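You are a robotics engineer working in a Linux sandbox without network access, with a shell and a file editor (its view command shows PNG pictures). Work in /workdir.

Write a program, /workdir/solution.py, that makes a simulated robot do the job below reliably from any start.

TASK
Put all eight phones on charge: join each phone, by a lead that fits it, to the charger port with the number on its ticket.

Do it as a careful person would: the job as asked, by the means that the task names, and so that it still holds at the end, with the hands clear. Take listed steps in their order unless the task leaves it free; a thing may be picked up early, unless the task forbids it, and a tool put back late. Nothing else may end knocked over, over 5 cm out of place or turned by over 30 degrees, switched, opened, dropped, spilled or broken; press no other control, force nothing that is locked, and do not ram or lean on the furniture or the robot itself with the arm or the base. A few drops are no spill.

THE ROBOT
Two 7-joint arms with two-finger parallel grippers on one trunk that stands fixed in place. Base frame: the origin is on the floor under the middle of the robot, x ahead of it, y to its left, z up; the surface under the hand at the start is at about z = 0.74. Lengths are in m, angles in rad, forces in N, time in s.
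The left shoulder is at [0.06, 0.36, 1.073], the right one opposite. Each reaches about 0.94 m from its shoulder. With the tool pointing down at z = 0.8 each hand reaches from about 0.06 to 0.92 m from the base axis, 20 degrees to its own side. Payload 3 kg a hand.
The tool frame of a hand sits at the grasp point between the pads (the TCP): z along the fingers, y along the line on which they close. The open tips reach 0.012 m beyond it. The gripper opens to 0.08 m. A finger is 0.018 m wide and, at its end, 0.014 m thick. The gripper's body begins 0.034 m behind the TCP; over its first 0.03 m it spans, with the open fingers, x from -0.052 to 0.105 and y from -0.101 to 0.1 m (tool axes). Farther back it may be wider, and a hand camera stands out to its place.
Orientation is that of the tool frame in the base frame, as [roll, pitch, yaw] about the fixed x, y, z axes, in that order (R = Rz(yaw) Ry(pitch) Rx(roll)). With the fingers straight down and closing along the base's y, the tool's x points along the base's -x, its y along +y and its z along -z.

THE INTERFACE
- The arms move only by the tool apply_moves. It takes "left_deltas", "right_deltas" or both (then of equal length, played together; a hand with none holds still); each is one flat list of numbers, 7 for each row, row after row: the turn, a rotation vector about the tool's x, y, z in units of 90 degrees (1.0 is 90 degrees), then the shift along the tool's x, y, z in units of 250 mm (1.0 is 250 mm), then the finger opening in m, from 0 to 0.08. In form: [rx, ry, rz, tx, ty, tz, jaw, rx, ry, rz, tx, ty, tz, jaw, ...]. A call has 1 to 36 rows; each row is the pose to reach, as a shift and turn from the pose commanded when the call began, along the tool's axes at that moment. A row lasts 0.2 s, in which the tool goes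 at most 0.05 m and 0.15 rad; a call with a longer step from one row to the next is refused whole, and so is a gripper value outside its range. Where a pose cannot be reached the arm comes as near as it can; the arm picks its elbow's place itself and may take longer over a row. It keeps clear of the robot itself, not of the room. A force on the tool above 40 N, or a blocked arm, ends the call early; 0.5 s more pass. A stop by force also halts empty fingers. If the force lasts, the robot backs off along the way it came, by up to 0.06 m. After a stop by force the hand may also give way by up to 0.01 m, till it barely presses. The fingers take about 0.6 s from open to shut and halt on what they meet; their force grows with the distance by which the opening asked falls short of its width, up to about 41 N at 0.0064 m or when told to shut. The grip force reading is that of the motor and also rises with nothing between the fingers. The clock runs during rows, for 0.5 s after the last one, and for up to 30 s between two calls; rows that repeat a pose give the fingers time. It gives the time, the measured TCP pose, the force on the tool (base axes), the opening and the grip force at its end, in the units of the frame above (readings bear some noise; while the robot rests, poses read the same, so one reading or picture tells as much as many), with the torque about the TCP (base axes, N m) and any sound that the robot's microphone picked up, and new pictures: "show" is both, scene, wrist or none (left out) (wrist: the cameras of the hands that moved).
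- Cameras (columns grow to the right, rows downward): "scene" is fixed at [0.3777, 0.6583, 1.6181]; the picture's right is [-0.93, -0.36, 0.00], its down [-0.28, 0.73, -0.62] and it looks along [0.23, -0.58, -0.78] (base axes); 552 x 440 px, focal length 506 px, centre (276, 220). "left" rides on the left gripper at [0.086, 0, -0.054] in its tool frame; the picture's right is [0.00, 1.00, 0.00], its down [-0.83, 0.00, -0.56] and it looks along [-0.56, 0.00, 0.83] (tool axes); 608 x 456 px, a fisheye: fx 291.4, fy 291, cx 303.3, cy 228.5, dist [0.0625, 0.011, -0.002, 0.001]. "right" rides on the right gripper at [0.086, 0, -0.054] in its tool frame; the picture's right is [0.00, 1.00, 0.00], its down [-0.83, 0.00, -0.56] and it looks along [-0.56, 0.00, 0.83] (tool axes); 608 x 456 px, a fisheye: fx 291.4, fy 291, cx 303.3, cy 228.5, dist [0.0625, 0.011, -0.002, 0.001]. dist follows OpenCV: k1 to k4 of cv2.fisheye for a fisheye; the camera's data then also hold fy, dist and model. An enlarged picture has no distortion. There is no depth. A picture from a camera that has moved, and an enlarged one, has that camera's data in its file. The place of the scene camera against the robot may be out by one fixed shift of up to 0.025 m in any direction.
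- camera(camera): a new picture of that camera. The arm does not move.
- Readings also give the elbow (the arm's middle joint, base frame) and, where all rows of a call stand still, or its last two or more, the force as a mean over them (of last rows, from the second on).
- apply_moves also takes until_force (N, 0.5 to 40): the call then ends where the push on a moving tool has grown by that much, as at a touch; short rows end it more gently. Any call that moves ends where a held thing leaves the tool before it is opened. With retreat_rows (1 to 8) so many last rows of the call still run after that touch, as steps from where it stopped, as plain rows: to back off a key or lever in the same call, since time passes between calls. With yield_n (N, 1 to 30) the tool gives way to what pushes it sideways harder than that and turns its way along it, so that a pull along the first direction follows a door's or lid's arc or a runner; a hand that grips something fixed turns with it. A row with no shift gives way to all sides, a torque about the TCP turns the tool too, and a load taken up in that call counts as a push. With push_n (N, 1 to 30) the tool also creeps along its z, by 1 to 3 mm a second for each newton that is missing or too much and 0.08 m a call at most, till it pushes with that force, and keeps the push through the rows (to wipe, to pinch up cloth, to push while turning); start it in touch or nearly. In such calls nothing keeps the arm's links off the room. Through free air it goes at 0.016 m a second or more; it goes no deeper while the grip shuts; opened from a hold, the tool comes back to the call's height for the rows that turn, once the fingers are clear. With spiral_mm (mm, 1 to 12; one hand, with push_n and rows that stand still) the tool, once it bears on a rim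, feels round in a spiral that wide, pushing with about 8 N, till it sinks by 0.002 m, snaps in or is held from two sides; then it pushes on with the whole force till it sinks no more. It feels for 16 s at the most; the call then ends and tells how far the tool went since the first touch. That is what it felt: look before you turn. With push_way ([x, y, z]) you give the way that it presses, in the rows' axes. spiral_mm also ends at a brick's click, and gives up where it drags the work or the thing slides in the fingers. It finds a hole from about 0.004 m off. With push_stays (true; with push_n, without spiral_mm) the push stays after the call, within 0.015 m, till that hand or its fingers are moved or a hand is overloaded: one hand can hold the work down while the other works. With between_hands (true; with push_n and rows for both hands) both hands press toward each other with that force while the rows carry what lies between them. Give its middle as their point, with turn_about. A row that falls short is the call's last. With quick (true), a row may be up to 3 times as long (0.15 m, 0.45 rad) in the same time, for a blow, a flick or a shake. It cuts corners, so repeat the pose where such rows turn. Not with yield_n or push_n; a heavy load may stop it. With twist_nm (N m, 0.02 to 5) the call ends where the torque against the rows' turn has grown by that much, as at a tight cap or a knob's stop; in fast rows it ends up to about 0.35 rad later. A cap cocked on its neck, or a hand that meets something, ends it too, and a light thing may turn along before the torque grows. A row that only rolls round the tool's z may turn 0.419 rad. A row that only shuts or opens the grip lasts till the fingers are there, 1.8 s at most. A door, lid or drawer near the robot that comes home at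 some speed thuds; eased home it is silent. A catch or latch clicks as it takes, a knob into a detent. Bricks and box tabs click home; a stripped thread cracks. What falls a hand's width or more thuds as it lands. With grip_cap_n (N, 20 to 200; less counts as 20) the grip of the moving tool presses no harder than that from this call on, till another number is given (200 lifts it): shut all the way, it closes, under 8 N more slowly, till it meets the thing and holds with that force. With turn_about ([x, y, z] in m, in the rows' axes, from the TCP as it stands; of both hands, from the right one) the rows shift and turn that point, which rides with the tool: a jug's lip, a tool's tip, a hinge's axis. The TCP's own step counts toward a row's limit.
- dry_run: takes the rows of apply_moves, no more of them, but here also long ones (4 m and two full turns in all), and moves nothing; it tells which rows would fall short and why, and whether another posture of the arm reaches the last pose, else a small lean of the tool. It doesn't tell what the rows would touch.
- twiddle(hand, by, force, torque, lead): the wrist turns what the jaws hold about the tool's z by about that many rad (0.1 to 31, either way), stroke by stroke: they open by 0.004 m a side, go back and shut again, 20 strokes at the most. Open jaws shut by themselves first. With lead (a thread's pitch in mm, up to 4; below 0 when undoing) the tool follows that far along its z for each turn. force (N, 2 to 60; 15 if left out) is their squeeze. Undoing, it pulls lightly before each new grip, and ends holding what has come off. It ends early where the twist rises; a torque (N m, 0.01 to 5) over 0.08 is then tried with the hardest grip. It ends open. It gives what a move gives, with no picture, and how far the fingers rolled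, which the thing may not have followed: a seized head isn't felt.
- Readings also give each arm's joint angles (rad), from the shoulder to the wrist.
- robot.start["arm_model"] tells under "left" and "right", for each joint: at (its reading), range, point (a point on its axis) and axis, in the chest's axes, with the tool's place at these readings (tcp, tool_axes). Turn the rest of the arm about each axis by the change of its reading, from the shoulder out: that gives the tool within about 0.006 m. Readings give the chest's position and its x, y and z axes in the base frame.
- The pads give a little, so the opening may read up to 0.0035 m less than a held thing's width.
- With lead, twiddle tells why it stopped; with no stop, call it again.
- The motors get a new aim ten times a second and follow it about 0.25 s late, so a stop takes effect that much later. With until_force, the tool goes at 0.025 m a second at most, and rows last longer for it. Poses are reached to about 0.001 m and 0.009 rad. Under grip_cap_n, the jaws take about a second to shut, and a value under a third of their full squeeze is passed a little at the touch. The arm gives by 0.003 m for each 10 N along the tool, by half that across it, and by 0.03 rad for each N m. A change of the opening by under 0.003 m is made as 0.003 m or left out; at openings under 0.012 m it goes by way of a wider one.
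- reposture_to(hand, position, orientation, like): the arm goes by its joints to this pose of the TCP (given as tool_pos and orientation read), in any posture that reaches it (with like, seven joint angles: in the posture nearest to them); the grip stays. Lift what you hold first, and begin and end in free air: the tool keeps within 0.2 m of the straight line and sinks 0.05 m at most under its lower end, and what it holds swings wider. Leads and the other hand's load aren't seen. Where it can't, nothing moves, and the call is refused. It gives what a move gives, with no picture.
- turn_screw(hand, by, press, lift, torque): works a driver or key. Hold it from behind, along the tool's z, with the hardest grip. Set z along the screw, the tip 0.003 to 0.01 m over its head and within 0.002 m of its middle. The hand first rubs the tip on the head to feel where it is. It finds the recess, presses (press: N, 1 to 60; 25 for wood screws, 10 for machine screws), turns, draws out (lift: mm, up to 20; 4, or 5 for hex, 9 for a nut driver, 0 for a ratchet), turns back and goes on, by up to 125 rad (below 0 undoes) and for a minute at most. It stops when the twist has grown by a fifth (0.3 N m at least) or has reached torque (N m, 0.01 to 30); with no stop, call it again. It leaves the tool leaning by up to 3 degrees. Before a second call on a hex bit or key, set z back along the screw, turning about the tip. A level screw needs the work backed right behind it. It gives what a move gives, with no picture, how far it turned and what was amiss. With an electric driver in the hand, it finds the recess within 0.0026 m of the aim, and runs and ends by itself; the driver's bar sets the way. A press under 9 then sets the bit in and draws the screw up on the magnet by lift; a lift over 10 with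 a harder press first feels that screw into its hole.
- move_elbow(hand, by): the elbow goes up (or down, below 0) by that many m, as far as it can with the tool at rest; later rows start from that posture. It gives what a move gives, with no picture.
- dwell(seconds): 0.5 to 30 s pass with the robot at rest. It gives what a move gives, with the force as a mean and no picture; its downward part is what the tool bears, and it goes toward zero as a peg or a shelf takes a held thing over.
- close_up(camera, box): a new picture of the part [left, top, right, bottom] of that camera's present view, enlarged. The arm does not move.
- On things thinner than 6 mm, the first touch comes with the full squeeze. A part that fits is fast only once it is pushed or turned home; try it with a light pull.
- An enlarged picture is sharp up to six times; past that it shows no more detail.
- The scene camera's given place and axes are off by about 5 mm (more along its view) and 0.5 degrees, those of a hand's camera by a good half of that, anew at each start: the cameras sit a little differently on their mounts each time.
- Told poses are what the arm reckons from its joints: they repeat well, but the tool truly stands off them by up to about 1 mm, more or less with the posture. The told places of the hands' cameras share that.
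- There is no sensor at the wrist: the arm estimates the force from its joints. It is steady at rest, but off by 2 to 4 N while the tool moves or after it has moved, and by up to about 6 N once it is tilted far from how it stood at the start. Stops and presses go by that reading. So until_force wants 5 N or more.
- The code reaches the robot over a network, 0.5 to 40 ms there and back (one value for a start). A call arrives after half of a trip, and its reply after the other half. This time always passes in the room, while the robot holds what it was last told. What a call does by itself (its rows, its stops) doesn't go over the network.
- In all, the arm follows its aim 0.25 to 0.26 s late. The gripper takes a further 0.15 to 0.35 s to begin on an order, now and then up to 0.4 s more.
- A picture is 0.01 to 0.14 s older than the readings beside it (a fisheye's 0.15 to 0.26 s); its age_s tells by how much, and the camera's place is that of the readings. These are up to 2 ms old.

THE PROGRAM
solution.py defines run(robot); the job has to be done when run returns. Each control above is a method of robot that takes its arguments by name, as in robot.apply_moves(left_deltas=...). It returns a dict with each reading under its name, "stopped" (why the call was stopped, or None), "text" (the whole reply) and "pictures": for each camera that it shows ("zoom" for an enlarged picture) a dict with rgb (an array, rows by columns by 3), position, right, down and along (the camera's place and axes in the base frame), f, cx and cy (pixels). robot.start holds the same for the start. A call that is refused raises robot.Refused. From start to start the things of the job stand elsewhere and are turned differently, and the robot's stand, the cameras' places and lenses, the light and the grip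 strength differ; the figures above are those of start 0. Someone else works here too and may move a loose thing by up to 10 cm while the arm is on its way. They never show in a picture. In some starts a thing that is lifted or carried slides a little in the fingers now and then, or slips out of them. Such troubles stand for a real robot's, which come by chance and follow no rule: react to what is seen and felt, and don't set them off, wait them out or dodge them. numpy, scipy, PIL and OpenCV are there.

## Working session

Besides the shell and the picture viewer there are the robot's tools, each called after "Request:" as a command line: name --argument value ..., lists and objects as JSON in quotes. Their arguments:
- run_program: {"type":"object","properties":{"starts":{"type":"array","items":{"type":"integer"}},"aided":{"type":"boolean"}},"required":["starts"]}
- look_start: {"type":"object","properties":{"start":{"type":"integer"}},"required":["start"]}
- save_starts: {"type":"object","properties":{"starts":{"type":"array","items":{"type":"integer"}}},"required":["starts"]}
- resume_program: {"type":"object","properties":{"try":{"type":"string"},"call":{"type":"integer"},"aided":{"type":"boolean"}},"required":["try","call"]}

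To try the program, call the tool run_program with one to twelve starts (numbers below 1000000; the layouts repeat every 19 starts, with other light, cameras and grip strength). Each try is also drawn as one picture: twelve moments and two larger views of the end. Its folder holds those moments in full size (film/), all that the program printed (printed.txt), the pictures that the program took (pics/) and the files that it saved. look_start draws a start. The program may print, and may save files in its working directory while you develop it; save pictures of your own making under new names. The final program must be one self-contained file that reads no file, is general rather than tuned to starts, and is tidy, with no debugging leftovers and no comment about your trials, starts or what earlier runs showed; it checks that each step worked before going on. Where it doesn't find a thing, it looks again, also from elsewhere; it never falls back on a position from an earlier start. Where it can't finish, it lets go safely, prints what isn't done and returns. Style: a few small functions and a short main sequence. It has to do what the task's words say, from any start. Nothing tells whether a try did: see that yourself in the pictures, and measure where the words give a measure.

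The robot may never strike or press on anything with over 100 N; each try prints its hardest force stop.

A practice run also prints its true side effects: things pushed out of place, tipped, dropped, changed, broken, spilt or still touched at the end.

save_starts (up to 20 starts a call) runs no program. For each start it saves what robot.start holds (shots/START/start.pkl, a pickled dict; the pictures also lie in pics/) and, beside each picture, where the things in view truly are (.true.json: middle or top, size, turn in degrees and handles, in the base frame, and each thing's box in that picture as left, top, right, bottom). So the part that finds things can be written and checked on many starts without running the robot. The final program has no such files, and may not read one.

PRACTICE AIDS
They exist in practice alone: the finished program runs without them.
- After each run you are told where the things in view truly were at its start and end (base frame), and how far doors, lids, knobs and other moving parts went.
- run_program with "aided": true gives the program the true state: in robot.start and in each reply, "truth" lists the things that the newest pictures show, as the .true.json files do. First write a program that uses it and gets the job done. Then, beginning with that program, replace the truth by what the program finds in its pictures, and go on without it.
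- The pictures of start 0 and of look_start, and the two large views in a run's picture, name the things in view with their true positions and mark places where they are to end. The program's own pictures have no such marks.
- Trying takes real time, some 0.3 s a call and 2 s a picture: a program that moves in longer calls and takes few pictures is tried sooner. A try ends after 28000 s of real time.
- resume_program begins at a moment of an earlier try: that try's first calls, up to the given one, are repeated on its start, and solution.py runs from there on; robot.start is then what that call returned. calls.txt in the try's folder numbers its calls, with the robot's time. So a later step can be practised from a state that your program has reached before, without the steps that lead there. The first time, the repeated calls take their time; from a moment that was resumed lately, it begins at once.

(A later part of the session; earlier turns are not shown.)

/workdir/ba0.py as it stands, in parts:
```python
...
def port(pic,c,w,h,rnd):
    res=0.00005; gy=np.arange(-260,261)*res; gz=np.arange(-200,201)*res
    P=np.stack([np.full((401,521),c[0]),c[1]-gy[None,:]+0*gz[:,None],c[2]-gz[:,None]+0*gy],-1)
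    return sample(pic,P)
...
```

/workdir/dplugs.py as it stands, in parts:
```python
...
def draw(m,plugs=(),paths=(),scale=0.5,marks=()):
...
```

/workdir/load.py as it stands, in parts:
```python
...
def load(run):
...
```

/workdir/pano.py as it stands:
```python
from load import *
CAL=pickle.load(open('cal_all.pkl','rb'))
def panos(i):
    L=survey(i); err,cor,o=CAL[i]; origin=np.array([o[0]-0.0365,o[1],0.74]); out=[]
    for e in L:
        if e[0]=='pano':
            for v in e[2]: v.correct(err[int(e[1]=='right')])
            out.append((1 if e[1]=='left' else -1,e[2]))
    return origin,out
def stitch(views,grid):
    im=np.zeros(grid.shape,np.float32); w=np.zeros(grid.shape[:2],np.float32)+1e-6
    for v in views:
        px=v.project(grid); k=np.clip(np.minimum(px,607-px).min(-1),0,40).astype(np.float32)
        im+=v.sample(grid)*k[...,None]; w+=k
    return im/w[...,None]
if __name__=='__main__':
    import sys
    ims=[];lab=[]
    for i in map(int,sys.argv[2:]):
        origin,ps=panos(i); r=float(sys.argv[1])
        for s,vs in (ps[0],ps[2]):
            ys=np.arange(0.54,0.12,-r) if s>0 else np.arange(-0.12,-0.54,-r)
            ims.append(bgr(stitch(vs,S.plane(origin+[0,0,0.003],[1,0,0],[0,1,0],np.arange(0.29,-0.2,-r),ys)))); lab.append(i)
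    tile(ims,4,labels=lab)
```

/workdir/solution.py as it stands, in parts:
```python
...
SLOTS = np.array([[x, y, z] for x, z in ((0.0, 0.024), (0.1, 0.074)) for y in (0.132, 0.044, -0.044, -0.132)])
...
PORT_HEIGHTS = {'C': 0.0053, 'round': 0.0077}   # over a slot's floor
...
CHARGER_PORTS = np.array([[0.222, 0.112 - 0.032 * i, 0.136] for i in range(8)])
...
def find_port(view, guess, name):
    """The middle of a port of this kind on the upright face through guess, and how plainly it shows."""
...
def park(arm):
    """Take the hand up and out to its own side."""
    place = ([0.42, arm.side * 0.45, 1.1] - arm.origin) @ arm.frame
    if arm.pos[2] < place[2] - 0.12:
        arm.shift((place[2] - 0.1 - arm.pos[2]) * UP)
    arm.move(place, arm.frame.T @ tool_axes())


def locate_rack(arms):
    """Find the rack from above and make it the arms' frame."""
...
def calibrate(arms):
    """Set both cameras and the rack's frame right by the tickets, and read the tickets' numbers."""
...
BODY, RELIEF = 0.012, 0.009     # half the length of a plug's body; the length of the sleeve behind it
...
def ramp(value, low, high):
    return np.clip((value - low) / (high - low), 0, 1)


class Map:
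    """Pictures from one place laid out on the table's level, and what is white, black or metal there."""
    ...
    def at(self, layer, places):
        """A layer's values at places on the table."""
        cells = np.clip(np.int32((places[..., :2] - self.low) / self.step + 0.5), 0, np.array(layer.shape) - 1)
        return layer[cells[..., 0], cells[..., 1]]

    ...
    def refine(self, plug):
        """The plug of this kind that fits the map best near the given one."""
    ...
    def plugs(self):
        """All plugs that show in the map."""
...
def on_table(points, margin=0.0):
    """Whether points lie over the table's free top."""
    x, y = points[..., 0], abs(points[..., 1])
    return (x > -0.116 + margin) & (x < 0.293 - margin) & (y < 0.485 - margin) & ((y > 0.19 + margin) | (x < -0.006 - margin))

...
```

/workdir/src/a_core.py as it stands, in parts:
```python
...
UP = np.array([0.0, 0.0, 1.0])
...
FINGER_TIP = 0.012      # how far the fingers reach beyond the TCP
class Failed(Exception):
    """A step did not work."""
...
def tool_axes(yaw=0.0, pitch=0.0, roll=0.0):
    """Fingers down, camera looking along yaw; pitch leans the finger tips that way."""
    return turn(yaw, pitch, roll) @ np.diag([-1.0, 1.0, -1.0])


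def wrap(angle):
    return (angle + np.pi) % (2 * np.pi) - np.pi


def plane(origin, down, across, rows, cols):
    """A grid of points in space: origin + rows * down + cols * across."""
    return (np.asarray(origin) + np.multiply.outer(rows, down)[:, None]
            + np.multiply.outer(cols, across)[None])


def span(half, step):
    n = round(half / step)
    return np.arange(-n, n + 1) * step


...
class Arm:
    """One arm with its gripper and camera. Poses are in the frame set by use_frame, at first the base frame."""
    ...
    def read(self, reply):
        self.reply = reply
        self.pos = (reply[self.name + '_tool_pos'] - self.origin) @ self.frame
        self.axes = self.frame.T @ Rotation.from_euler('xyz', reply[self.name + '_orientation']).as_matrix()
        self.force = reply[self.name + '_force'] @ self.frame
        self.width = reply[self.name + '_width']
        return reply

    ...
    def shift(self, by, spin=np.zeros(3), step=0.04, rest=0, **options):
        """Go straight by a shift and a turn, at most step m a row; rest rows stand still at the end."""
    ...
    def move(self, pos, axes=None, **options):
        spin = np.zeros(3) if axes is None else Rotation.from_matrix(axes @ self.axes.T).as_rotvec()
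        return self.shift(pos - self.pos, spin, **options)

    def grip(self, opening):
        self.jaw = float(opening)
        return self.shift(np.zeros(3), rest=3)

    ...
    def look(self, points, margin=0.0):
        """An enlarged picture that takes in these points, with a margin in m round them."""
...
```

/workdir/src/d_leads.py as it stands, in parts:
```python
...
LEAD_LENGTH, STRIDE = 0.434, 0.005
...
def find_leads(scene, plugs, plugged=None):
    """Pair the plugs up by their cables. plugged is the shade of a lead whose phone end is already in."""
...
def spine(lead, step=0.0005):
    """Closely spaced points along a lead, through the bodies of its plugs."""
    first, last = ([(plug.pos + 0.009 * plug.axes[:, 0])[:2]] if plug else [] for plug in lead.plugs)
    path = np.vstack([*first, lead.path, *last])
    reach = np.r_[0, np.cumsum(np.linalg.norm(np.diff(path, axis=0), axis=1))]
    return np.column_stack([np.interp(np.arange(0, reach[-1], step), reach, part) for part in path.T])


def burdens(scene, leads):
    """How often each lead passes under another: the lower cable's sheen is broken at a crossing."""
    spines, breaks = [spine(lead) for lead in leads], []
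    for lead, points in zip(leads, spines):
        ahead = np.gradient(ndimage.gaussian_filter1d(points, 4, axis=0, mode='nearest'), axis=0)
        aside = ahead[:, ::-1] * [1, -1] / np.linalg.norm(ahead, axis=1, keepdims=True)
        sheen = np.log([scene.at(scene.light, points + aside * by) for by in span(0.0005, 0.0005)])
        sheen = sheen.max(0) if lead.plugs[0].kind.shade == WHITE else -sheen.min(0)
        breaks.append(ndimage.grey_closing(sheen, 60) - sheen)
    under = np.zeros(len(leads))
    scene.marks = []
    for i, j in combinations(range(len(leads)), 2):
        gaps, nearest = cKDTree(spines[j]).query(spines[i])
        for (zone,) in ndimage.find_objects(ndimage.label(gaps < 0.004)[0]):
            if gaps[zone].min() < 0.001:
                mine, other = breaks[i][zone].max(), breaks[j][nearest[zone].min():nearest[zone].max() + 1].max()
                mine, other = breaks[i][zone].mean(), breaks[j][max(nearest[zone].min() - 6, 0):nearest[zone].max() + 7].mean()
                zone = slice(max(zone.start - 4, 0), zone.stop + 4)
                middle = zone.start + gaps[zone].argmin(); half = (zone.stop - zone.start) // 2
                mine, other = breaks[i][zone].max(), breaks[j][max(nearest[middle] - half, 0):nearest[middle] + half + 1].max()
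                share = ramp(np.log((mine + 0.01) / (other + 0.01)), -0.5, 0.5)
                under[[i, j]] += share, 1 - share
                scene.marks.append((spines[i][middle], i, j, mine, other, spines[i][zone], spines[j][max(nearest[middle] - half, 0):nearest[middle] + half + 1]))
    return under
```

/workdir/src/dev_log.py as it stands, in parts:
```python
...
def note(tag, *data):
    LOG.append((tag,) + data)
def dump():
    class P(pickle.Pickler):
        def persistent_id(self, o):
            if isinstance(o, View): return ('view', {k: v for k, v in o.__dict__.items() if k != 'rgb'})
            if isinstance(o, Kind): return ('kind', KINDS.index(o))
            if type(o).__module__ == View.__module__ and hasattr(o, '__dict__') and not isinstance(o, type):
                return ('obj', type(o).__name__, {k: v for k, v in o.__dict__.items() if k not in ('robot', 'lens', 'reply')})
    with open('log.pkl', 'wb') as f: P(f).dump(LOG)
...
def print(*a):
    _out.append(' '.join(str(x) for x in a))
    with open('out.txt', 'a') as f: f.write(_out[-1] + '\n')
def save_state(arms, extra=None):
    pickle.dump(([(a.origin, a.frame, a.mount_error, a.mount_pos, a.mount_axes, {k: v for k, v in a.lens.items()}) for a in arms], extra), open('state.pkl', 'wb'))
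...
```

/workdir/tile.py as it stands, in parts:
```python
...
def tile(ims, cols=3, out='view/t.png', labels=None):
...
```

```bash
cd /workdir && python - <<'E'
p='/workdir/src/d_leads.py'; s=open(p).read()
a=s.index("    under = np.zeros(len(leads))")
s=s[:a]+'''    under = np.zeros(len(leads))
    for i, j in combinations(range(len(leads)), 2):
        gaps, nearest = cKDTree(spines[j]).query(spines[i])
        for (zone,) in ndimage.find_objects(ndimage.label(gaps < 0.004)[0]):
            if gaps[zone].min() < 0.001:
                middle, half = zone.start + gaps[zone].argmin(), (zone.stop - zone.start) // 2 + 4
                mine, other = (breaks[k][max(at - half, 0):at + half + 1].max() for k, at in ((i, middle), (j, nearest[middle])))
                share = ramp(np.log((mine + 0.01) / (other + 0.01)), -0.5, 0.5)
                under[[i, j]] += share, 1 - share
    return under
'''
open(p,'w').write(s)

p='/workdir/src/a_core.py'; s=open(p).read()
s=s.replace('''    def grip(self, opening):''','''    def go(self, pos, axes=None, **options):
        """Move through free air, and fail unless the hand gets there."""
        reply = self.move(np.asarray(pos, float), axes, **options)
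        turned = 0 if axes is None else Rotation.from_matrix(axes @ self.axes.T).magnitude()
        if reply['stopped'] or np.linalg.norm(self.pos - pos) > 0.01 or turned > 0.1:
            raise Failed(f'the {self.name} hand did not get to {np.round(pos, 3)}: {reply["stopped"] or "out of reach"}')

    def heard(self, sound):
        return any(line.startswith('heard') and sound in line for line in self.reply['text'].splitlines())

    def grip(self, opening):''')
open(p,'w').write(s)
E
cat > src/e_plan.py <<'E'

# ---------------------------------------------------------------- where the hand can grip

WALL = 0.325
OUTLINE = np.array([a + 1j * b for a in (-0.026, 0.026) for b in span(0.102, 0.006)]
                   + [a + 1j * b for a in np.arange(-0.105, 0.053, 0.0062) for b in (-0.017, 0.017)])
FINGERS = np.array([a + 1j * b for a in (-0.009, 0.009) for b in (-0.028, 0.028)])


def flat(points):
    """Places on the table as complex numbers."""
    return np.asarray(points)[..., :2] @ [1, 1j]


def spot(place, z=0.0):
    return np.stack([place.real, place.imag, z + 0 * place.real], axis=-1)


def hand_fits(places, yaws, margin=0.005):
    """Whether the upright hand can reach the table there: clear of the wall, of the rack and of plugs in it."""
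    places, turns = np.asarray(places)[..., None], np.exp(1j * np.asarray(yaws))[..., None]
    body, fingers = places + turns * OUTLINE, places + turns * FINGERS
    x, y = body.real + margin, abs(body.imag) - margin
    hits = (x > WALL) | ((x > 0.097) & (y < 0.186)) | ((x > 0.06) & (y < 0.14))
    low_hits = (fingers.real + margin > -0.003) & (abs(fingers.imag) - margin < 0.186)
    return ~hits.any(-1) & ~low_hits.any(-1) & (wrap(yaws) > -1.7) & (wrap(yaws) < 2.6)


class Table:
    """What lies on one side of the rack."""

    def __init__(self, scene, plugged=None):
        self.scene, self.plugs = scene, scene.plugs()
        self.leads = find_leads(scene, self.plugs, plugged)

    def cables_round(self, plug):
        """Points of the cables, but for the plug's own start, along and across the plug."""
        points = [flat(spine(lead, 0.001)) for lead in self.leads]
        points = [p[70:] if lead.plugs[0] is plug else p[:-70] if lead.plugs[1] is plug else p for p, lead in zip(points, self.leads)]
        return (np.concatenate([[9], *points]) - flat(plug.pos)) * np.exp(-1j * plug.heading)

    def can_grip(self, plug):
        """Whether the plug lies flat and free, with room for the fingers and the hand."""
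        cables, half = self.cables_round(plug), plug.kind.width / 2
        crossed = (cables.real > -BODY - RELIEF - 0.004) & (cables.real < BODY + 0.003) & (abs(cables.imag) < np.where(cables.real < -BODY - 0.002, 0.003, half))
        others = np.array([flat(p.pos) + np.exp(1j * p.heading) * (a + 0.5j * b * p.kind.width) for p in self.plugs if p is not plug
                           for a in span(0.018, 0.006) for b in (-1, 1)] + [9])
        others = (others - flat(plug.pos)) * np.exp(-1j * plug.heading)
        crowded = (abs(others.real - GRIP_AT) < 0.011) & (abs(others.imag) < half + 0.018)
        return not crossed.any() and not crowded.any() and hand_fits(flat(plug.pos), plug.heading)

    def finger_gaps(self, plug):
        """The gaps to leave on the plug's right and left: narrow where a cable could get between finger and plug."""
        cables = self.cables_round(plug)
        beside = cables.imag[abs(cables.real - GRIP_AT) < 0.011]
        return [0.0012 if np.any(abs(side * beside - plug.kind.width / 2 - 0.003) < 0.004) else 0.003 for side in (-1, 1)]

    def clutter(self, lead):
        """A map of what else than this lead lies on the table."""
        own = np.zeros(self.scene.light.shape, np.uint8)
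        for points, width in [(spine(lead), 0.008)] + [(p.pos[:2] + np.outer([-0.012, 0.014], p.axes[:2, 0]), 0.024) for p in lead.plugs if p]:
            cv2.polylines(own, [np.int32((points - self.scene.low)[:, ::-1] / self.scene.step)], False, 1, round(width / self.scene.step))
        return np.float32(np.where(on_table(self.scene.grid), self.scene.covered * (1 - own), 0))

    def crowding(self, lead):
        """A map of how bad each place is to leave one of this lead's plugs at."""
        near = cv2.GaussianBlur(self.clutter(lead), (0, 0), 0.014 / self.scene.step)
        return 20 * near + 10 * ~on_table(self.scene.grid, 0.012) + 1.5 * ~on_table(self.scene.grid, 0.035)

    def plan_drag(self, lead, plug, anchor=None):
        """Where to grip the lead's cable and where to pull it, so that the plug comes to lie free: (place, yaw) twice."""
        path = flat(spine(lead, STRIDE))[::1 if plug is lead.plugs[0] else -1]
        whole = LEAD_LENGTH + 2 * (BODY + RELIEF + 0.009)
        other = lead.plugs[plug is lead.plugs[0]]
        clutter, crowding = self.clutter(lead), self.crowding(lead)
        goals = flat(plane([0, 0], [1, 0], [0, np.sign(plug.pos[1])], np.arange(-0.15, 0.26, 0.02), np.arange(0.2, 0.5, 0.02))).ravel()
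        pads = np.add.outer(span(0.011, 0.001), 1j * span(0.022, 0.001))
        best = (np.inf,)
        for i in range(11, min(len(path) - 11, 60), 2):
            place, yaw = path[i], wrap(2 * np.angle(path[i + 2] - path[i - 2])) / 2
            own = (np.r_[path[:max(i - 6, 0)], path[i + 7:]] - place) * np.exp(-1j * yaw)
            if not (hand_fits(place, yaw) and on_table(spot(place), 0.01)):
                continue
            cost = 0.3 * self.scene.at(clutter, spot(place + pads * np.exp(1j * yaw))).sum() + 10 * np.any((abs(own.real) < 0.011) & (abs(own.imag) < 0.023))
            cost += 6 * i * STRIDE + 5 * abs(goals - place)
            yaws = yaw + np.clip(wrap(2 * (np.angle(goals - place) - yaw)) / 2, -0.8, 0.8)
            for share in (0.33, 0.67, 1):
                cost += 99 * ~hand_fits(place + share * (goals - place), yaw + share * (yaws - yaw))
            for end, length in ((plug, i * STRIDE - 0.009), (other, whole - i * STRIDE - 0.009)):
                if end:
                    away = flat(end.pos) - goals
                    pulled = abs(away) > length
                    places = np.where(pulled, goals + away * length / abs(away), flat(end.pos))
                    headings = end.heading + wrap(np.angle(away) - end.heading) * ramp(abs(away) - length, 0, 0.04)
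                    faults = self.scene.at(crowding, spot(places)) + 6 * ~hand_fits(places, headings) + 2 * ~hand_fits(places, headings, 0.025)
                    cost += faults + 20 * (abs(away) < length + 0.015) if end is plug else 0.5 * faults
                else:
                    cost += 99 * (abs(goals - flat(anchor)) > length - 0.1)
            best = min(best, (cost.min(), i, goals[cost.argmin()], yaws[cost.argmin()], place, yaw))
        if best[0] > 90:
            raise Failed('a cable offers no place to grip and pull it')
        print('drag plan', best)
        return best[4], best[5], best[2], best[3]

    def free_place(self, lead, anchor):
        """A free place to put a plug of this lead down, pointing ahead, within reach of anchor."""
        places = flat(self.scene.grid[::20, ::20]).ravel()
        cost = self.scene.at(self.crowding(lead), spot(places)) + 99 * ~hand_fits(places, 0 * places.real, 0.012)
        return places[np.argmin(cost + 8 * abs(places - flat(anchor)) + 20 * (abs(places - flat(anchor)) > 0.33))]
E
cat > src/f_hands.py <<'E'

# ---------------------------------------------------------------- handling

GRIP_AT = -0.002        # where the fingers take a plug, from the middle of its body
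FAR = 0.79              # farther from the shoulder than this, the hand has to lean forward


def survey(arm, plugged=None):
    """Look down on this arm's side of the table."""
    arm.jaw = 0.03
    if arm.pos[2] < 0.17:
        arm.shift((0.18 - arm.pos[2]) * UP)
    arm.move(np.array([0.11, arm.side * 0.335, 0.39]), tool_axes(0, -0.35), rest=2)
    xs, ys = (-0.21, 0.045, 0.3), np.sort(arm.side * np.array([0.1, 0.335, 0.57]))
    views = [arm.look(plane([0, 0, 0], [1, 0, 0], [0, 1, 0], xs[i:i + 2], ys[j:j + 2]), 0.004) for i in (0, 1) for j in (0, 1)]
    table = Table(Map(views, [xs[0], ys[0]], [xs[2], ys[2]], 0.0005), plugged)
    note('over', arm.side, views, table.plugs, [l.path for l in table.leads], plugged)
    return table


def hover(arm, place, axes):
    """Bring the hand over a place on the table."""
    arm.go(spot(place, 0.16), axes)
    arm.go(spot(place, 0.06), axes, rest=2)


def touch_down(arm, place, axes, height):
    """Lower the hand to the table, slowly and by feel at the end."""
    arm.go(spot(place, height + 0.016), axes, step=0.02)
    arm.move(spot(place, height), axes, until_force=7, rest=1)


def let_go(arm):
    """Open the fingers a little and draw the hand straight up."""
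    arm.grip(min(arm.width + 0.005, 0.08))
    arm.shift(0.045 * UP, step=0.02)


def take_plug(arm, table, plug, lean):
    """Grip a plug and raise it; gives its tip's place in the tool frame."""
    gaps = table.finger_gaps(plug)
    arm.jaw = plug.kind.width + sum(gaps)
    hover(arm, flat(plug.pos), tool_axes(plug.heading))
    view = arm.look(plug.pos, 0.04)
    seen = Map([view], plug.pos[:2] - 0.045, plug.pos[:2] + 0.045, 0.00025).refine(plug)
    note('close', view, seen); print('close', seen.kind.name, seen.pos - plug.pos, round(seen.heading - plug.heading, 3), round(seen.score, 1), round(plug.score, 1), gaps)
    if seen.score < 0.65 * plug.score or np.linalg.norm(seen.pos - plug.pos) > 0.008:
        raise Failed('the plug is no longer where it was seen')
    place = flat(seen.pos + seen.axes @ [GRIP_AT, (gaps[1] - gaps[0]) / 2, 0])
    height = FINGER_TIP + 0.0006 + 0.009 * np.sin(lean)
    touch_down(arm, place, tool_axes(seen.heading, lean), height)
    print('down', arm.pos - spot(place, height), arm.force, arm.reply['stopped'] is not None)
    if arm.pos[2] > height + 0.0042:
        raise Failed('a finger came down on something')
    arm.grip(0)
    print('width', arm.width)
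    if abs(arm.width - plug.kind.width + 0.0012) > 0.0011:
        raise Failed('the fingers did not close on the plug alone')
    tip = (seen.pos + (BODY + plug.kind.tip) * seen.axes[:, 0] - arm.pos) @ arm.axes * [1, 0, 1]
    arm.go(arm.pos + 0.02 * UP, step=0.01)
    arm.go(arm.pos + [-0.015, 0, 0.035], step=0.02, rest=1)
    note('hand', arm.look(arm.pos + arm.axes @ [-0.002, 0, 0.008], 0.022), plug.kind, arm.pos, arm.axes, tip)
    return tip


def drag(arm, table, lead, plug, anchor=None):
    """Pull a lead by its cable till the plug lies free."""
    place, yaw, goal, goal_yaw = table.plan_drag(lead, plug, anchor)
    note('drag', place, yaw, goal, goal_yaw)
    arm.jaw = 0.013
    hover(arm, place, tool_axes(yaw))
    touch_down(arm, place, tool_axes(yaw), FINGER_TIP + 0.0002)
    z = arm.pos[2]
    arm.grip(0)
    print('cable', z, arm.width)
    if not 0.0008 < arm.width < 0.0045:
        raise Failed('the fingers did not close on the cable alone')
    arm.go(spot(place, 0.03), step=0.01)
    arm.go(spot(goal, 0.034), tool_axes(goal_yaw), step=0.02)
    touch_down(arm, goal, tool_axes(goal_yaw), 0.018)
    let_go(arm)


def carry(arm, goal, axes):
    """Bring the held plug over the rack to a place before its port."""
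    y = abs(arm.pos[1])
    arm.go([min(arm.pos[0], 0.12), arm.side * min(y, max(y - 0.05, 0.32)), 0.14], step=0.03)
    arm.go([goal[0] - 0.012, goal[1], max(goal[2] + 0.025, 0.12)], axes, step=0.03)
    arm.go(goal + [-0.004, 0, 0.02], axes, step=0.03)
    arm.move(goal, axes, until_force=8, rest=2)


def insert(arm, kind, tip, port, lean):
    """Push the held plug home; gives whether it snapped in."""
    axes = tool_axes(0, lean)
    at_face = port - axes @ tip
    carry(arm, at_face - [0.007, 0, 0], axes)
    view = arm.look(arm.pos + arm.axes @ [-0.006, 0, 0.008], 0.026)
    seen, score = find_port(view, port, kind.name)
    note('port', view, kind, arm.pos, arm.axes, tip, port); print('port', seen - port, round(score, 2), arm.pos - at_face, arm.width)
    arm.move(at_face + [0.006, 0, 0], axes, until_force=6, step=0.005)
    print('touch', arm.reply['stopped'] is not None, arm.pos - at_face, arm.heard('snap'))
    if not arm.reply['stopped']:
        return False
    arm.shift(np.zeros(3), rest=1, push_n=27, push_way=arm.axes[0].tolist(), spiral_mm=3)
    print('push', (arm.reply['stopped'] or '')[29:60], arm.pos - at_face, arm.heard('snap'))
    return arm.heard('snap')


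def put_down(arm, place, lean):
    """Take the held plug away from its port and lay it on the table."""
    axes = tool_axes(0, lean)
    arm.shift([-0.018, 0, 0], step=0.005)
    arm.go([min(arm.pos[0], 0.17), arm.pos[1], max(arm.pos[2], 0.12)], axes, step=0.03)
    arm.go(spot(place - 0.05, 0.12), axes, step=0.03)
    arm.go(spot(place, 0.06), axes, step=0.02)
    touch_down(arm, place, axes, 0.019)
    arm.move(spot(place, 0.013), axes, until_force=5, rest=1)
    let_go(arm)


def plug_in(arm, table, lead, plug, port, anchor):
    """Take a plug from the table and push it into port."""
    base = arm.origin + arm.frame @ port
    lean = 0.14 * (np.hypot(base[0] - 0.06, base[1] - arm.side * 0.36) > FAR)
    tip = take_plug(arm, table, plug, lean)
    if not insert(arm, plug.kind, tip, port, lean):
        put_down(arm, table.free_place(lead, anchor), lean)
        raise Failed(f'the {plug.kind.name} plug did not snap in')
    let_go(arm)
    note('done', arm.look(port - [0.02, 0, 0], 0.04))
E
cat > src/g_job.py <<'E'

# ---------------------------------------------------------------- the job

Phone = namedtuple('Phone', 'number kind port')


def find_phones(arm, numbers):
    """The phones on this arm's side, each with the kind and place of its port; the lower row first, outer ones first."""
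    phones = []
    for slot in sorted(np.nonzero(SLOTS[:, 1] * arm.side > 0)[0], key=lambda i: (SLOTS[i, 0], -abs(SLOTS[i, 1]))):
        if not phones:
            arm.go(SLOTS[slot] + [-0.05, 0, 0.2], tool_axes())
        arm.go(SLOTS[slot] + [-0.05, 0, 0.06], tool_axes(), rest=2)
        view = arm.look(SLOTS[slot] + 0.006 * UP, 0.03)
        finds = {name: find_port(view, SLOTS[slot] + height * UP, name) for name, height in PORT_HEIGHTS.items()}
        name = max(finds, key=lambda name: finds[name][1])
        note('phone', view, slot); print('phone', numbers[slot], finds)
        phones.append(Phone(numbers[slot], name, finds[name][0]))
    return phones


def start_lead(arm, phones):
    """One step toward getting a lead into one of the phones; gives the phone and the lead's shade once one is in."""
    table = survey(arm)
    choices = []
    for lead, burden in zip(table.leads, burdens(table.scene, table.leads)):
        fitting = [phone for phone in phones if phone.kind == lead.plugs[1].kind.name]
        awkward = [plug for plug, fine in zip(lead.plugs, (hand_fits(flat(lead.plugs[0].pos), lead.plugs[0].heading), table.can_grip(lead.plugs[1]))) if not fine]
        if fitting:
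            choices.append((3 * burden + len(awkward) + 0.7 * phones.index(fitting[0]), lead, fitting[0], awkward))
    print('choices', [(round(c[0], 1), c[1].plugs[1].pos[:2], len(c[3])) for c in choices])
    if not choices:
        raise Failed('no lead for the remaining phones is in sight')
    _, lead, phone, awkward = min(choices, key=lambda choice: choice[0])
    if awkward:
        return drag(arm, table, lead, awkward[0])
    plug_in(arm, table, lead, lead.plugs[1], phone.port, lead.plugs[0].pos)
    return phone, lead.plugs[0].kind.shade


def finish_lead(arm, phone, shade):
    """One step toward getting the other end of the phone's lead into the charger; gives whether it is in."""
    table = survey(arm, shade)
    print('costs', table.scene.costs)
    leads = [lead for lead in table.leads if lead.plugs[1] is None]
    if not leads:
        raise Failed('the other end of the lead is not in sight')
    plug = leads[0].plugs[0]
    if not table.can_grip(plug):
        return drag(arm, table, leads[0], plug, phone.port)
    plug_in(arm, table, leads[0], plug, CHARGER_PORTS[phone.number - 1], phone.port)
    return True


def persist(arm, step, *arguments):
    """Repeat a step till it gives a result, letting go after each failure."""
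    for _ in range(7):
        try:
            result = step(arm, *arguments)
            if result:
                return result
        except Failed as failure:
            print(f'{failure}; looking again')
            let_go(arm)
    raise Failed('too many attempts')


def charge_side(arm, phones):
    """Connect the phones one by one, taking each off the list."""
    while phones:
        phone, shade = persist(arm, start_lead, phones)
        persist(arm, finish_lead, phone, shade)
        phones[:] = [other for other in phones if other is not phone]
        print('== done', phone.number, round(arm.reply['time']))
        rackview(arm)


def run(robot):
    arms = [Arm(robot, 'left'), Arm(robot, 'right')]
    locate_rack(arms)
    numbers = calibrate(arms)
    save_state(arms)
    for arm in arms:
        phones = find_phones(arm, numbers)
        try:
            charge_side(arm, phones)
        except Failed as failure:
            print(f'Not on charge: tickets {[int(phone.number) for phone in phones]} ({failure})')
        park(arm)
E
cat > src/dev_main.py <<'E'
def rackview(arm):
    arm.shift([-0.03, 0, max(0.22 - arm.pos[2], 0)])
    arm.move(np.array([0.12, arm.side * 0.1, 0.36]), tool_axes(0, -0.25), rest=2)
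    note('rackview', arm.look([[x, arm.side * y, z] for x, z in ((-0.14, 0), (0.23, 0.14)) for y in (-0.06, 0.25)]))
_play = Arm.play
def _p(self, rows, **o):
    r = _play(self, rows, **o); _calls[0] += 1
    hs = [l for l in r['text'].splitlines() if l.startswith('heard') and 'snap' not in l]
    if hs or (r['stopped'] and not o): print('  !!', round(r['time'], 1), self.name, self.pos, r['stopped'], hs)
    return r
_calls = [0]
Arm.play = _p
_run = run
def run(robot):
    try: _run(robot)
    finally: dump()
E
cat > mk.sh <<'E'
cd /workdir; cat src/[a-h]_*.py src/dev_log.py src/dev_main.py $1 > solution.py; python -c "import solution"
E
cat > show.py <<'E'
from dplugs import *
import sys
S.note=lambda *a:None
def omap(e,step=0.0005):
    ys=np.sort(e[1]*np.array([0.1,0.57])); return S.Map(e[2],[-0.21,ys[0]],[0.3,ys[1]],step)
def up(v,k=1.0): return np.ascontiguousarray(cv2.resize(bgr(v.rgb)[::-1,::-1],None,fx=k,fy=k,interpolation=cv2.INTER_AREA))
def R(name): return sorted(glob.glob(f'/workdir/runs/{name}'+('' if 'start' in name else '*')))[0]
if __name__=='__main__':
    L=load(R(sys.argv[1])); tags=sys.argv[2].split(','); ims=[]; lab=[]
    k=float(sys.argv[4]) if len(sys.argv)>4 else 0.7
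    lo,hi=(map(int,sys.argv[5].split(':')) if len(sys.argv)>5 else (0,9999))
    for n,e in enumerate(L):
        if e[0] not in tags or not lo<=n<hi: continue
        if e[0]=='over':
            d=L[n+1] if n+1<len(L) and L[n+1][0]=='drag' else None
            ims.append(draw(omap(e),e[3],list(e[4])+([S.spot(np.array([d[1],d[3]]))] if d else []),scale=0.6*k,marks=[S.spot(d[1])] if d else []))
        else: ims.append(up(e[1],k))
        lab.append(n)
    tile(ims,int(sys.argv[3]),labels=lab)
E
sh mk.sh
```

```text
(no output)
```

Request:
run_program --starts '[0]'

```text
start 0: the program ran to its end; ended at 970 s after 708 calls; force stops 0; side effects: none; picture: runs/013_start0/film.png
truly, at the start (base frame, m): short white lead middle [0.493, 0.303, 0.742]; white usb a plug middle [0.651, 0.277, 0.744], turned -104.0 degrees; white usb c plug middle [0.578, 0.262, 0.743], turned -104.0 degrees; short white lead middle [0.606, -0.263, 0.743]; white usb a plug middle [0.757, -0.306, 0.744], turned -107.0 degrees; white usb c plug middle [0.684, -0.316, 0.743], turned -107.0 degrees; short black lead middle [0.517, 0.392, 0.742]; black usb a plug middle [0.677, 0.391, 0.744], turned -95.0 degrees; black round plug middle [0.609, 0.365, 0.745], turned -95.0 degrees; short white lead middle [0.598, -0.329, 0.742]; white usb a plug middle [0.75, -0.38, 0.744], turned -113.0 degrees; white usb c plug middle [0.676, -0.383, 0.743], turned -113.0 degrees; short white lead middle [0.629, 0.41, 0.743]; white usb a plug middle [0.777, 0.359, 0.744], turned -109.0 degrees; white usb c plug middle [0.704, 0.351, 0.743], turned -109.0 degrees; short black lead middle [0.481, -0.249, 0.742]
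truly, at the end (base frame, m): short white lead middle [0.589, 0.117, 0.795]; white usb a plug middle [0.735, 0.024, 0.876], turned -92.0 degrees; white usb c plug middle [0.512, 0.107, 0.77], turned -89.0 degrees; short white lead middle [0.582, -0.142, 0.823]; white usb a plug middle [0.735, -0.104, 0.877], turned -91.0 degrees; white usb c plug middle [0.612, -0.069, 0.819], turned -89.0 degrees; short black lead middle [0.58, 0.087, 0.806]; black usb a plug middle [0.734, 0.056, 0.876], turned -94.0 degrees; black round plug middle [0.613, 0.02, 0.822], turned -91.0 degrees; short white lead middle [0.656, -0.12, 0.848]; white usb a plug middle [0.735, -0.137, 0.875], turned -87.0 degrees; white usb c plug middle [0.686, -0.149, 0.875], turned 116.0 degrees; short white lead middle [0.563, 0.101, 0.797]; white usb a plug middle [0.734, 0.088, 0.875], turned -91.0 degrees; white usb c plug middle [0.512, 0.019, 0.769], turned -90.0 degrees; short black lead middle [0.567, -0.116, 0.808]
```

```bash
cd /workdir && cut -c1-200 runs/013*/out.txt | sed 's/array//g; s/np.float[0-9]*//g'
```

```text
phone 3 {'C': (([0.    , 0.1316, 0.0287]), (0.90419173)), 'round': (([0.    , 0.133 , 0.0295]), (0.23378491))}
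phone 1 {'C': (([0.    , 0.0436, 0.0289]), (0.72176856)), 'round': (([0.    , 0.0451, 0.0306]), (0.2004474))}
phone 4 {'C': (([0.1   , 0.1313, 0.0788]), (0.4698146)), 'round': (([0.1   , 0.1327, 0.0803]), (0.14308523))}
phone 2 {'C': (([0.1   , 0.0418, 0.0812]), (0.033715364)), 'round': (([0.1   , 0.0435, 0.0813]), (0.24535829))}
choices [((0.0), ([0.0549, 0.2863]), 0), ((1.0), ([0.1405, 0.2556]), 1), ((0.0), ([0.1797, 0.3755]), 0), ((5.1), ([0.0837, 0.39  ]), 0)]
close C [-0.0011  0.0002  0.    ] 0.004 4.4 3.8 [0.003, 0.003]
down [ 0.0001 -0.0005  0.0027] [1.4997 0.501  2.4   ] True
width 0.0107
port [ 0.     -0.0001  0.0005] 0.69 [-0.0068 -0.0004  0.0005] 0.0107
touch True [-0.0026 -0.0003  0.001 ] False
push  it sank and bears again, or is [ 0.0063 -0.0008  0.0011] True
costs [([[ 42.2361,  18.7481,  10.0563,   1.2495],
       [  4.1615, 102.9861, 103.    ,  97.4481],
       [ 42.8251,   4.5152,  23.8247,  97.1399]]), ([[6.7062]])]
close A [-0.001   0.0001  0.    ] -0.001 6.5 6.2 [0.0012, 0.003]
down [-0.0003 -0.0004  0.0028] [1.1997 0.5008 2.1   ] True
width 0.0148
port [ 0.     -0.0005 -0.0006] 0.31 [-0.0069  0.0001  0.0003] 0.0148
touch True [0.0002 0.0003 0.0004] False
push  it sank and bears again, or is [ 0.0104 -0.0014  0.0006] True
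== done 3 115
choices [((1.0), ([0.1403, 0.2561]), 1), ((0.0), ([0.1794, 0.376 ]), 0), ((4.4), ([0.0835, 0.3906]), 0)]
close C [-0.001  -0.0002  0.    ] -0.009 4.3 4.3 [0.003, 0.003]
down [-0.0001  0.0001  0.0001] [0.8    0.0005 0.9   ] False
width 0.011
port [0.     0.0001 0.0002] 0.58 [-0.007   0.0001  0.0008] 0.011
touch True [-0.001   0.0005 -0.0007] False
push  it sank and bears again, or is [ 0.0054 -0.0017  0.0004] True
costs [([[13.9254, 20.8101, -2.6496],
       [ 6.5307, 22.0923, -1.3753]]), ([[6.0734]])]
drag plan ((0.6848864730251454), 11, np.complex128(0.049999999999999906+0.27999999999999997j), (0.9242364203317956), np.complex128(0.08788885400139532+0.3301978499084825j), np.floa
cable 0.012099999999999998 0.0017
costs [([[14.6633, 31.1848, -1.4126],
       [ 6.6299, 24.7881, -1.2346]]), ([[4.8389]])]
close A [-0.0007 -0.0014  0.    ] 0.002 5.9 6.5 [0.003, 0.003]
down [-0.     -0.     -0.0001] [ 0.2003 -0.4999  0.3   ] False
width 0.0151
port [ 0.     -0.0003 -0.0003] 0.32 [-0.0073 -0.     -0.0006] 0.0151
touch True [ 0.0035 -0.0008 -0.0004] False
push  it sank and bears again, or is [ 0.0088 -0.0007  0.    ] True
== done 1 215
choices [((1.0), ([0.1405, 0.2558]), 1), ((0.7), ([0.0753, 0.3659]), 0)]
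close round [0.0002 0.0002 0.    ] 0.01 3.5 3.3 [0.003, 0.0012]
down [ 0.0003 -0.      0.0029] [-0.2999 -0.1002  1.8   ] True
width 0.0084
port [ 0.     -0.      0.0009] 0.22 [-0.0076 -0.0005 -0.0001] 0.0084
touch True [ 0.0022 -0.0002  0.0007] False
push  it sank and bears again, or is [ 0.0109 -0.0006  0.0017] True
costs [([[ 7.67  , 22.9308]]), ([[-0.4123]])]
close A [ 0.0002 -0.0002  0.    ] 0.014 6.3 6.7 [0.003, 0.003]
down [ 0.0005 -0.0001 -0.0004] [ 0.1005 -0.7999  1.6   ] False
width 0.0151
port [ 0.     -0.0004 -0.0005] 0.32 [-0.0081  0.0002 -0.0005] 0.0151
touch True [ 0.002  -0.0003  0.0001] False
push  it sank and bears again, or is [ 0.0104 -0.0014  0.0003] True
== done 2 281
choices [((1.0), ([0.1404, 0.2556]), 1)]
drag plan ((2.1003631585053055), 45, np.complex128(-0.13+0.35999999999999993j), (1.8769625979604256), np.complex128(-0.05123723377154319+0.23225720591076848j), (1.0769625
cable 0.012499999999999954 0.0017
choices [((0.0), ([0.055 , 0.2765]), 0)]
close C [-0.0006 -0.0001  0.    ] -0.004 4.3 3.7 [0.003, 0.003]
down [-0.0002 -0.0005  0.0006] [0.8998 0.3006 0.5   ] False
width 0.0107
port [ 0.      0.0004 -0.    ] 0.23 [-0.0074  0.0007  0.0002] 0.0107
touch True [0.0008 0.0001 0.0003] False
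push  [0.0045 0.0012 0.008 ] False
the C plug did not snap in; looking again
choices [((0.0), ([0.0907, 0.3383]), 0)]
close C [ 0.0001 -0.0004  0.    ] -0.001 4.5 4.4 [0.003, 0.0012]
down [ 0.0007 -0.0005  0.0029] [0.6    0.0004 1.9   ] True
width 0.0107
port [ 0.    -0.005 -0.005] 0.0 [-0.0079 -0.0013  0.008 ] 0.0107
touch True [-0.0042 -0.001   0.0081] False
push  [ 0.0741 -0.0012  0.0113] False
the C plug did not snap in; looking again
choices [((0.0), ([0.1194, 0.3401]), 0)]
close C [-0.0002 -0.0002  0.    ] 0.0 4.4 4.3 [0.003, 0.003]
down [ 0.     -0.0003  0.0027] [ 0.7001 -0.0995  1.5   ] True
width 0.0107
port [ 0.    -0.005 -0.005] 0.0 [-0.0081 -0.001   0.0096] 0.0107
touch True [-0.0071  0.0003  0.0095] False
push  [ 0.0725 -0.0003  0.0126] False
the C plug did not snap in; looking again
choices [((1.0), ([0.1634, 0.3505]), 1)]
drag plan ((0.46107740966077604), 11, np.complex128(0.1099999999999999+0.31999999999999995j), (0.9121937374175644), np.complex128(0.11690110572020396+0.34529083297904045j), np.floa
cable 0.012199999999999987 0.0017
choices [((1.0), ([0.1376, 0.356 ]), 1)]
drag plan ((0.44994119394995635), 11, np.complex128(0.1099999999999999+0.29999999999999993j), (1.5225128676293649), np.complex128(0.10346073196086764+0.3230797221334665j), 
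cable 0.012199999999999987 0.0012
choices [((1.0), ([0.1161, 0.3474]), 1)]
drag plan ((0.4547671784370656), 11, np.complex128(0.08999999999999989+0.27999999999999997j), (1.0642046374699738), np.complex128(0.1021074028220028+0.3018193663865754j), 
cable 0.012399999999999965 0.0012
Not on charge: tickets [4] (too many attempts)
phone 8 {'C': (([ 0.    , -0.1324,  0.0294]), (1.0638082)), 'round': (([ 0.    , -0.1339,  0.0301]), (0.3264676))}
phone 6 {'C': (([ 0.    , -0.0426,  0.0312]), (0.11030133)), 'round': (([ 0.    , -0.0446,  0.0317]), (0.5686456))}
phone 5 {'C': (([ 0.1   , -0.1322,  0.0793]), (0.51000345)), 'round': (([ 0.1   , -0.1308,  0.0808]), (0.13980639))}
phone 7 {'C': (([ 0.1   , -0.0446,  0.0795]), (0.4644344)), 'round': (([ 0.1   , -0.0463,  0.0815]), (0.025998797))}
choices [((3.0), ([ 0.153 , -0.3583]), 0), ((0.0), ([ 0.1721, -0.4604]), 0), ((2.0), ([ 0.1606, -0.2917]), 2), ((8.7), ([ 0.0452, -0.2622]),
close C [-0.0002  0.0003  0.    ] 0.004 4.4 4.2 [0.003, 0.003]
down [-0.0011 -0.0007 -0.0001] [0.9996 0.6007 0.2   ] False
width 0.0107
port [0.     0.0001 0.0001] 0.72 [-0.0069 -0.0003 -0.0006] 0.0107
touch True [-0.0012  0.0001  0.0005] False
push : it sank and bears again, or i [ 0.0068 -0.0004  0.0012] True
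costs [([[ 9.0778, 12.3223, 32.0843, 28.8769,  2.5021],
       [32.6478,  3.4672, 39.4216, 28.2386,  1.8912]]), ([[20.3734]])]
close A [-0.0011  0.0002  0.    ] -0.004 6.1 6.3 [0.003, 0.003]
down [-0.0004 -0.     -0.0003] [-0.2994 -0.9002  1.8   ] False
width 0.0151
port [ 0.      0.0004 -0.0021] 0.4 [-0.007   0.0003  0.0005] 0.0151
touch True [ 0.0018  0.0001 -0.0003] False
push : it sank and bears again, or i [ 0.0079 -0.0003  0.0005] True
== done 8 610
choices [((1.7), ([-0.0148, -0.1201]), 1), ((2.7), ([ 0.1606, -0.2917]), 2), ((14.0), ([ 0.0456, -0.2621]), 2)]
drag plan ((0.8145338766153503), 15, np.complex128(-0.11000000000000001-0.2j), (1.032503699806984), np.complex128(-0.07491051027889103-0.14123457478526605j), (0.967974307
cable 0.015600000000000057 0.0
the fingers did not close on the cable alone; looking again
choices [((1.7), ([-0.0149, -0.1201]), 1), ((2.7), ([ 0.1608, -0.2909]), 2), ((14.0), ([ 0.0458, -0.2613]), 2)]
drag plan ((0.825654488869626), 15, np.complex128(-0.11000000000000001-0.2j), (0.952836666067697), np.complex128(-0.0713610062613685-0.145642675478681j), (0.9791865206293
cable 0.012199999999999987 0.0012
  !! 647.9 right [-0.1095 -0.1997  0.0346] None ['heard: pop']
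choices [((0.7), ([-0.0508, -0.1749]), 0), ((2.7), ([ 0.1606, -0.2916]), 2), ((14.0), ([ 0.0455, -0.262 ]), 2)]
close C [-0.0015 -0.0014  0.    ] 0.034 4.2 3.7 [0.003, 0.003]
down [ 0.001  -0.0001  0.0022] [ 2.0007 -1.0987  5.9   ] False
width 0.011
port [ 0.      0.0001 -0.0001] 0.34 [-0.0064 -0.     -0.0001] 0.0107
touch True [ 0.0012 -0.0004 -0.    ] False
push : it sank and bears again, or i [0.0063 0.0002 0.0004] True
costs [([[13.7327, 14.6195, -1.6559],
       [11.0587,  6.6204,  1.8533]]), ([[22.7333]])]
close A [-0.0011  0.0013  0.    ] 0.0 6.4 6.4 [0.003, 0.003]
down [ 0.0002 -0.0006 -0.0001] [ 1.9001 -0.0987  0.9   ] False
width 0.0151
port [ 0.     -0.0001 -0.0026] 0.3 [-0.0067 -0.0008  0.    ] 0.0151
touch True [ 0.0024 -0.0002 -0.0003] False
push : it sank and bears again, or i [ 0.0073 -0.0001 -0.0004] True
== done 5 727
choices [((2.7), ([ 0.1601, -0.292 ]), 2), ((8.0), ([ 0.045 , -0.2625]), 2)]
drag plan ((35.0798676753629), 59, np.complex128(-0.030000000000000054-0.47999999999999987j), (-1.651279819376532), np.complex128(-0.009482231281112027-0.22561929404919231j), np.fl
cable 0.0151 0.0017
choices [((1.7), ([ 0.1039, -0.4371]), 1), ((3.0), ([ 0.0325, -0.305 ]), 0)]
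drag plan ((1.186479151183738), 25, np.complex128(0.0699999999999999-0.3999999999999999j), (1.214313079596838), np.complex128(0.05101586727185943-0.343258136139995j), (0.
cable 0.012199999999999987 0.0012
choices [((0.7), ([ 0.1149, -0.4381]), 0), ((0.0), ([ 0.0332, -0.3057]), 0)]
close round [-0.0004  0.0003  0.    ] 0.012 3.4 3.4 [0.003, 0.0012]
down [0.0006 0.     0.0027] [-0.1981 -2.8001  4.1   ] True
width 0.0084
port [0.     0.0002 0.0001] 0.27 [-0.0069 -0.0007 -0.0003] 0.0081
touch True [-0.0004 -0.0004  0.0002] False
push : it sank and bears again, or i [ 0.0096 -0.0005  0.0014] True
costs [([[10.5768, 17.5563]]), ([[-1.8037]])]
drag plan ((0.5527281656176207), 11, np.complex128(0.009999999999999926-0.29999999999999993j), (-0.3166365928733397), np.complex128(0.05095638757420556-0.31341980165944155j), np.fl
cable 0.012099999999999998 0.0012
costs [([[17.2419, 10.8334]]), ([[-1.5892]])]
close A [-0.0007  0.0002  0.    ] 0.007 6.6 6.6 [0.003, 0.003]
down [-0.0002 -0.0005 -0.0005] [-0.3989 -1.6003  0.3   ] False
width 0.0151
port [ 0.      0.0001 -0.0028] 0.21 [-0.0072 -0.0003  0.0001] 0.0151
touch True [ 0.0028 -0.     -0.0009] False
push : it sank and bears again, or i [ 0.01   -0.0002 -0.0002] True
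== done 6 865
choices [((0.0), ([ 0.1145, -0.4383]), 0)]
close C [-0.0005  0.0002  0.    ] 0.009 4.4 4.3 [0.003, 0.003]
down [-0.0001 -0.0007 -0.0005] [-0.2994 -0.9002  1.8   ] False
width 0.011
port [ 0.      0.0003 -0.0004] 0.47 [-0.0072 -0.0002  0.0001] 0.011
touch True [ 0.0016 -0.     -0.0006] False
push : it sank and bears again, or i [ 0.0067 -0.0006  0.0006] True
costs [([[16.5272, -0.8086]])]
close A [-0.0005 -0.0006  0.    ] 0.003 6.3 5.9 [0.003, 0.003]
down [ 0.0007 -0.0008  0.01  ] [ 0.6003 -0.4996  4.6   ] True
a finger came down on something; looking again
costs [([[15.5858, -1.1163]])]
close A [-0.0016  0.0003  0.    ] 0.003 6.6 6.3 [0.003, 0.003]
down [0.0009 0.0002 0.0075] [ 0.9011 -1.6994  1.9   ] True
a finger came down on something; looking again
costs [([[15.0524, -1.3706]])]
close A [-0.001  -0.0004  0.    ] -0.002 6.6 6.3 [0.003, 0.003]
down [-0.0003  0.0004  0.0023] [ 0.0008 -1.2     3.6   ] True
width 0.0148
port [ 0.     -0.     -0.0002] 0.37 [-0.0076 -0.0005 -0.0005] 0.0148
touch True [ 0.0033 -0.0002 -0.0005] False
push : it sank and bears again, or i [ 0.0097 -0.0003  0.001 ] True
== done 7 965
```

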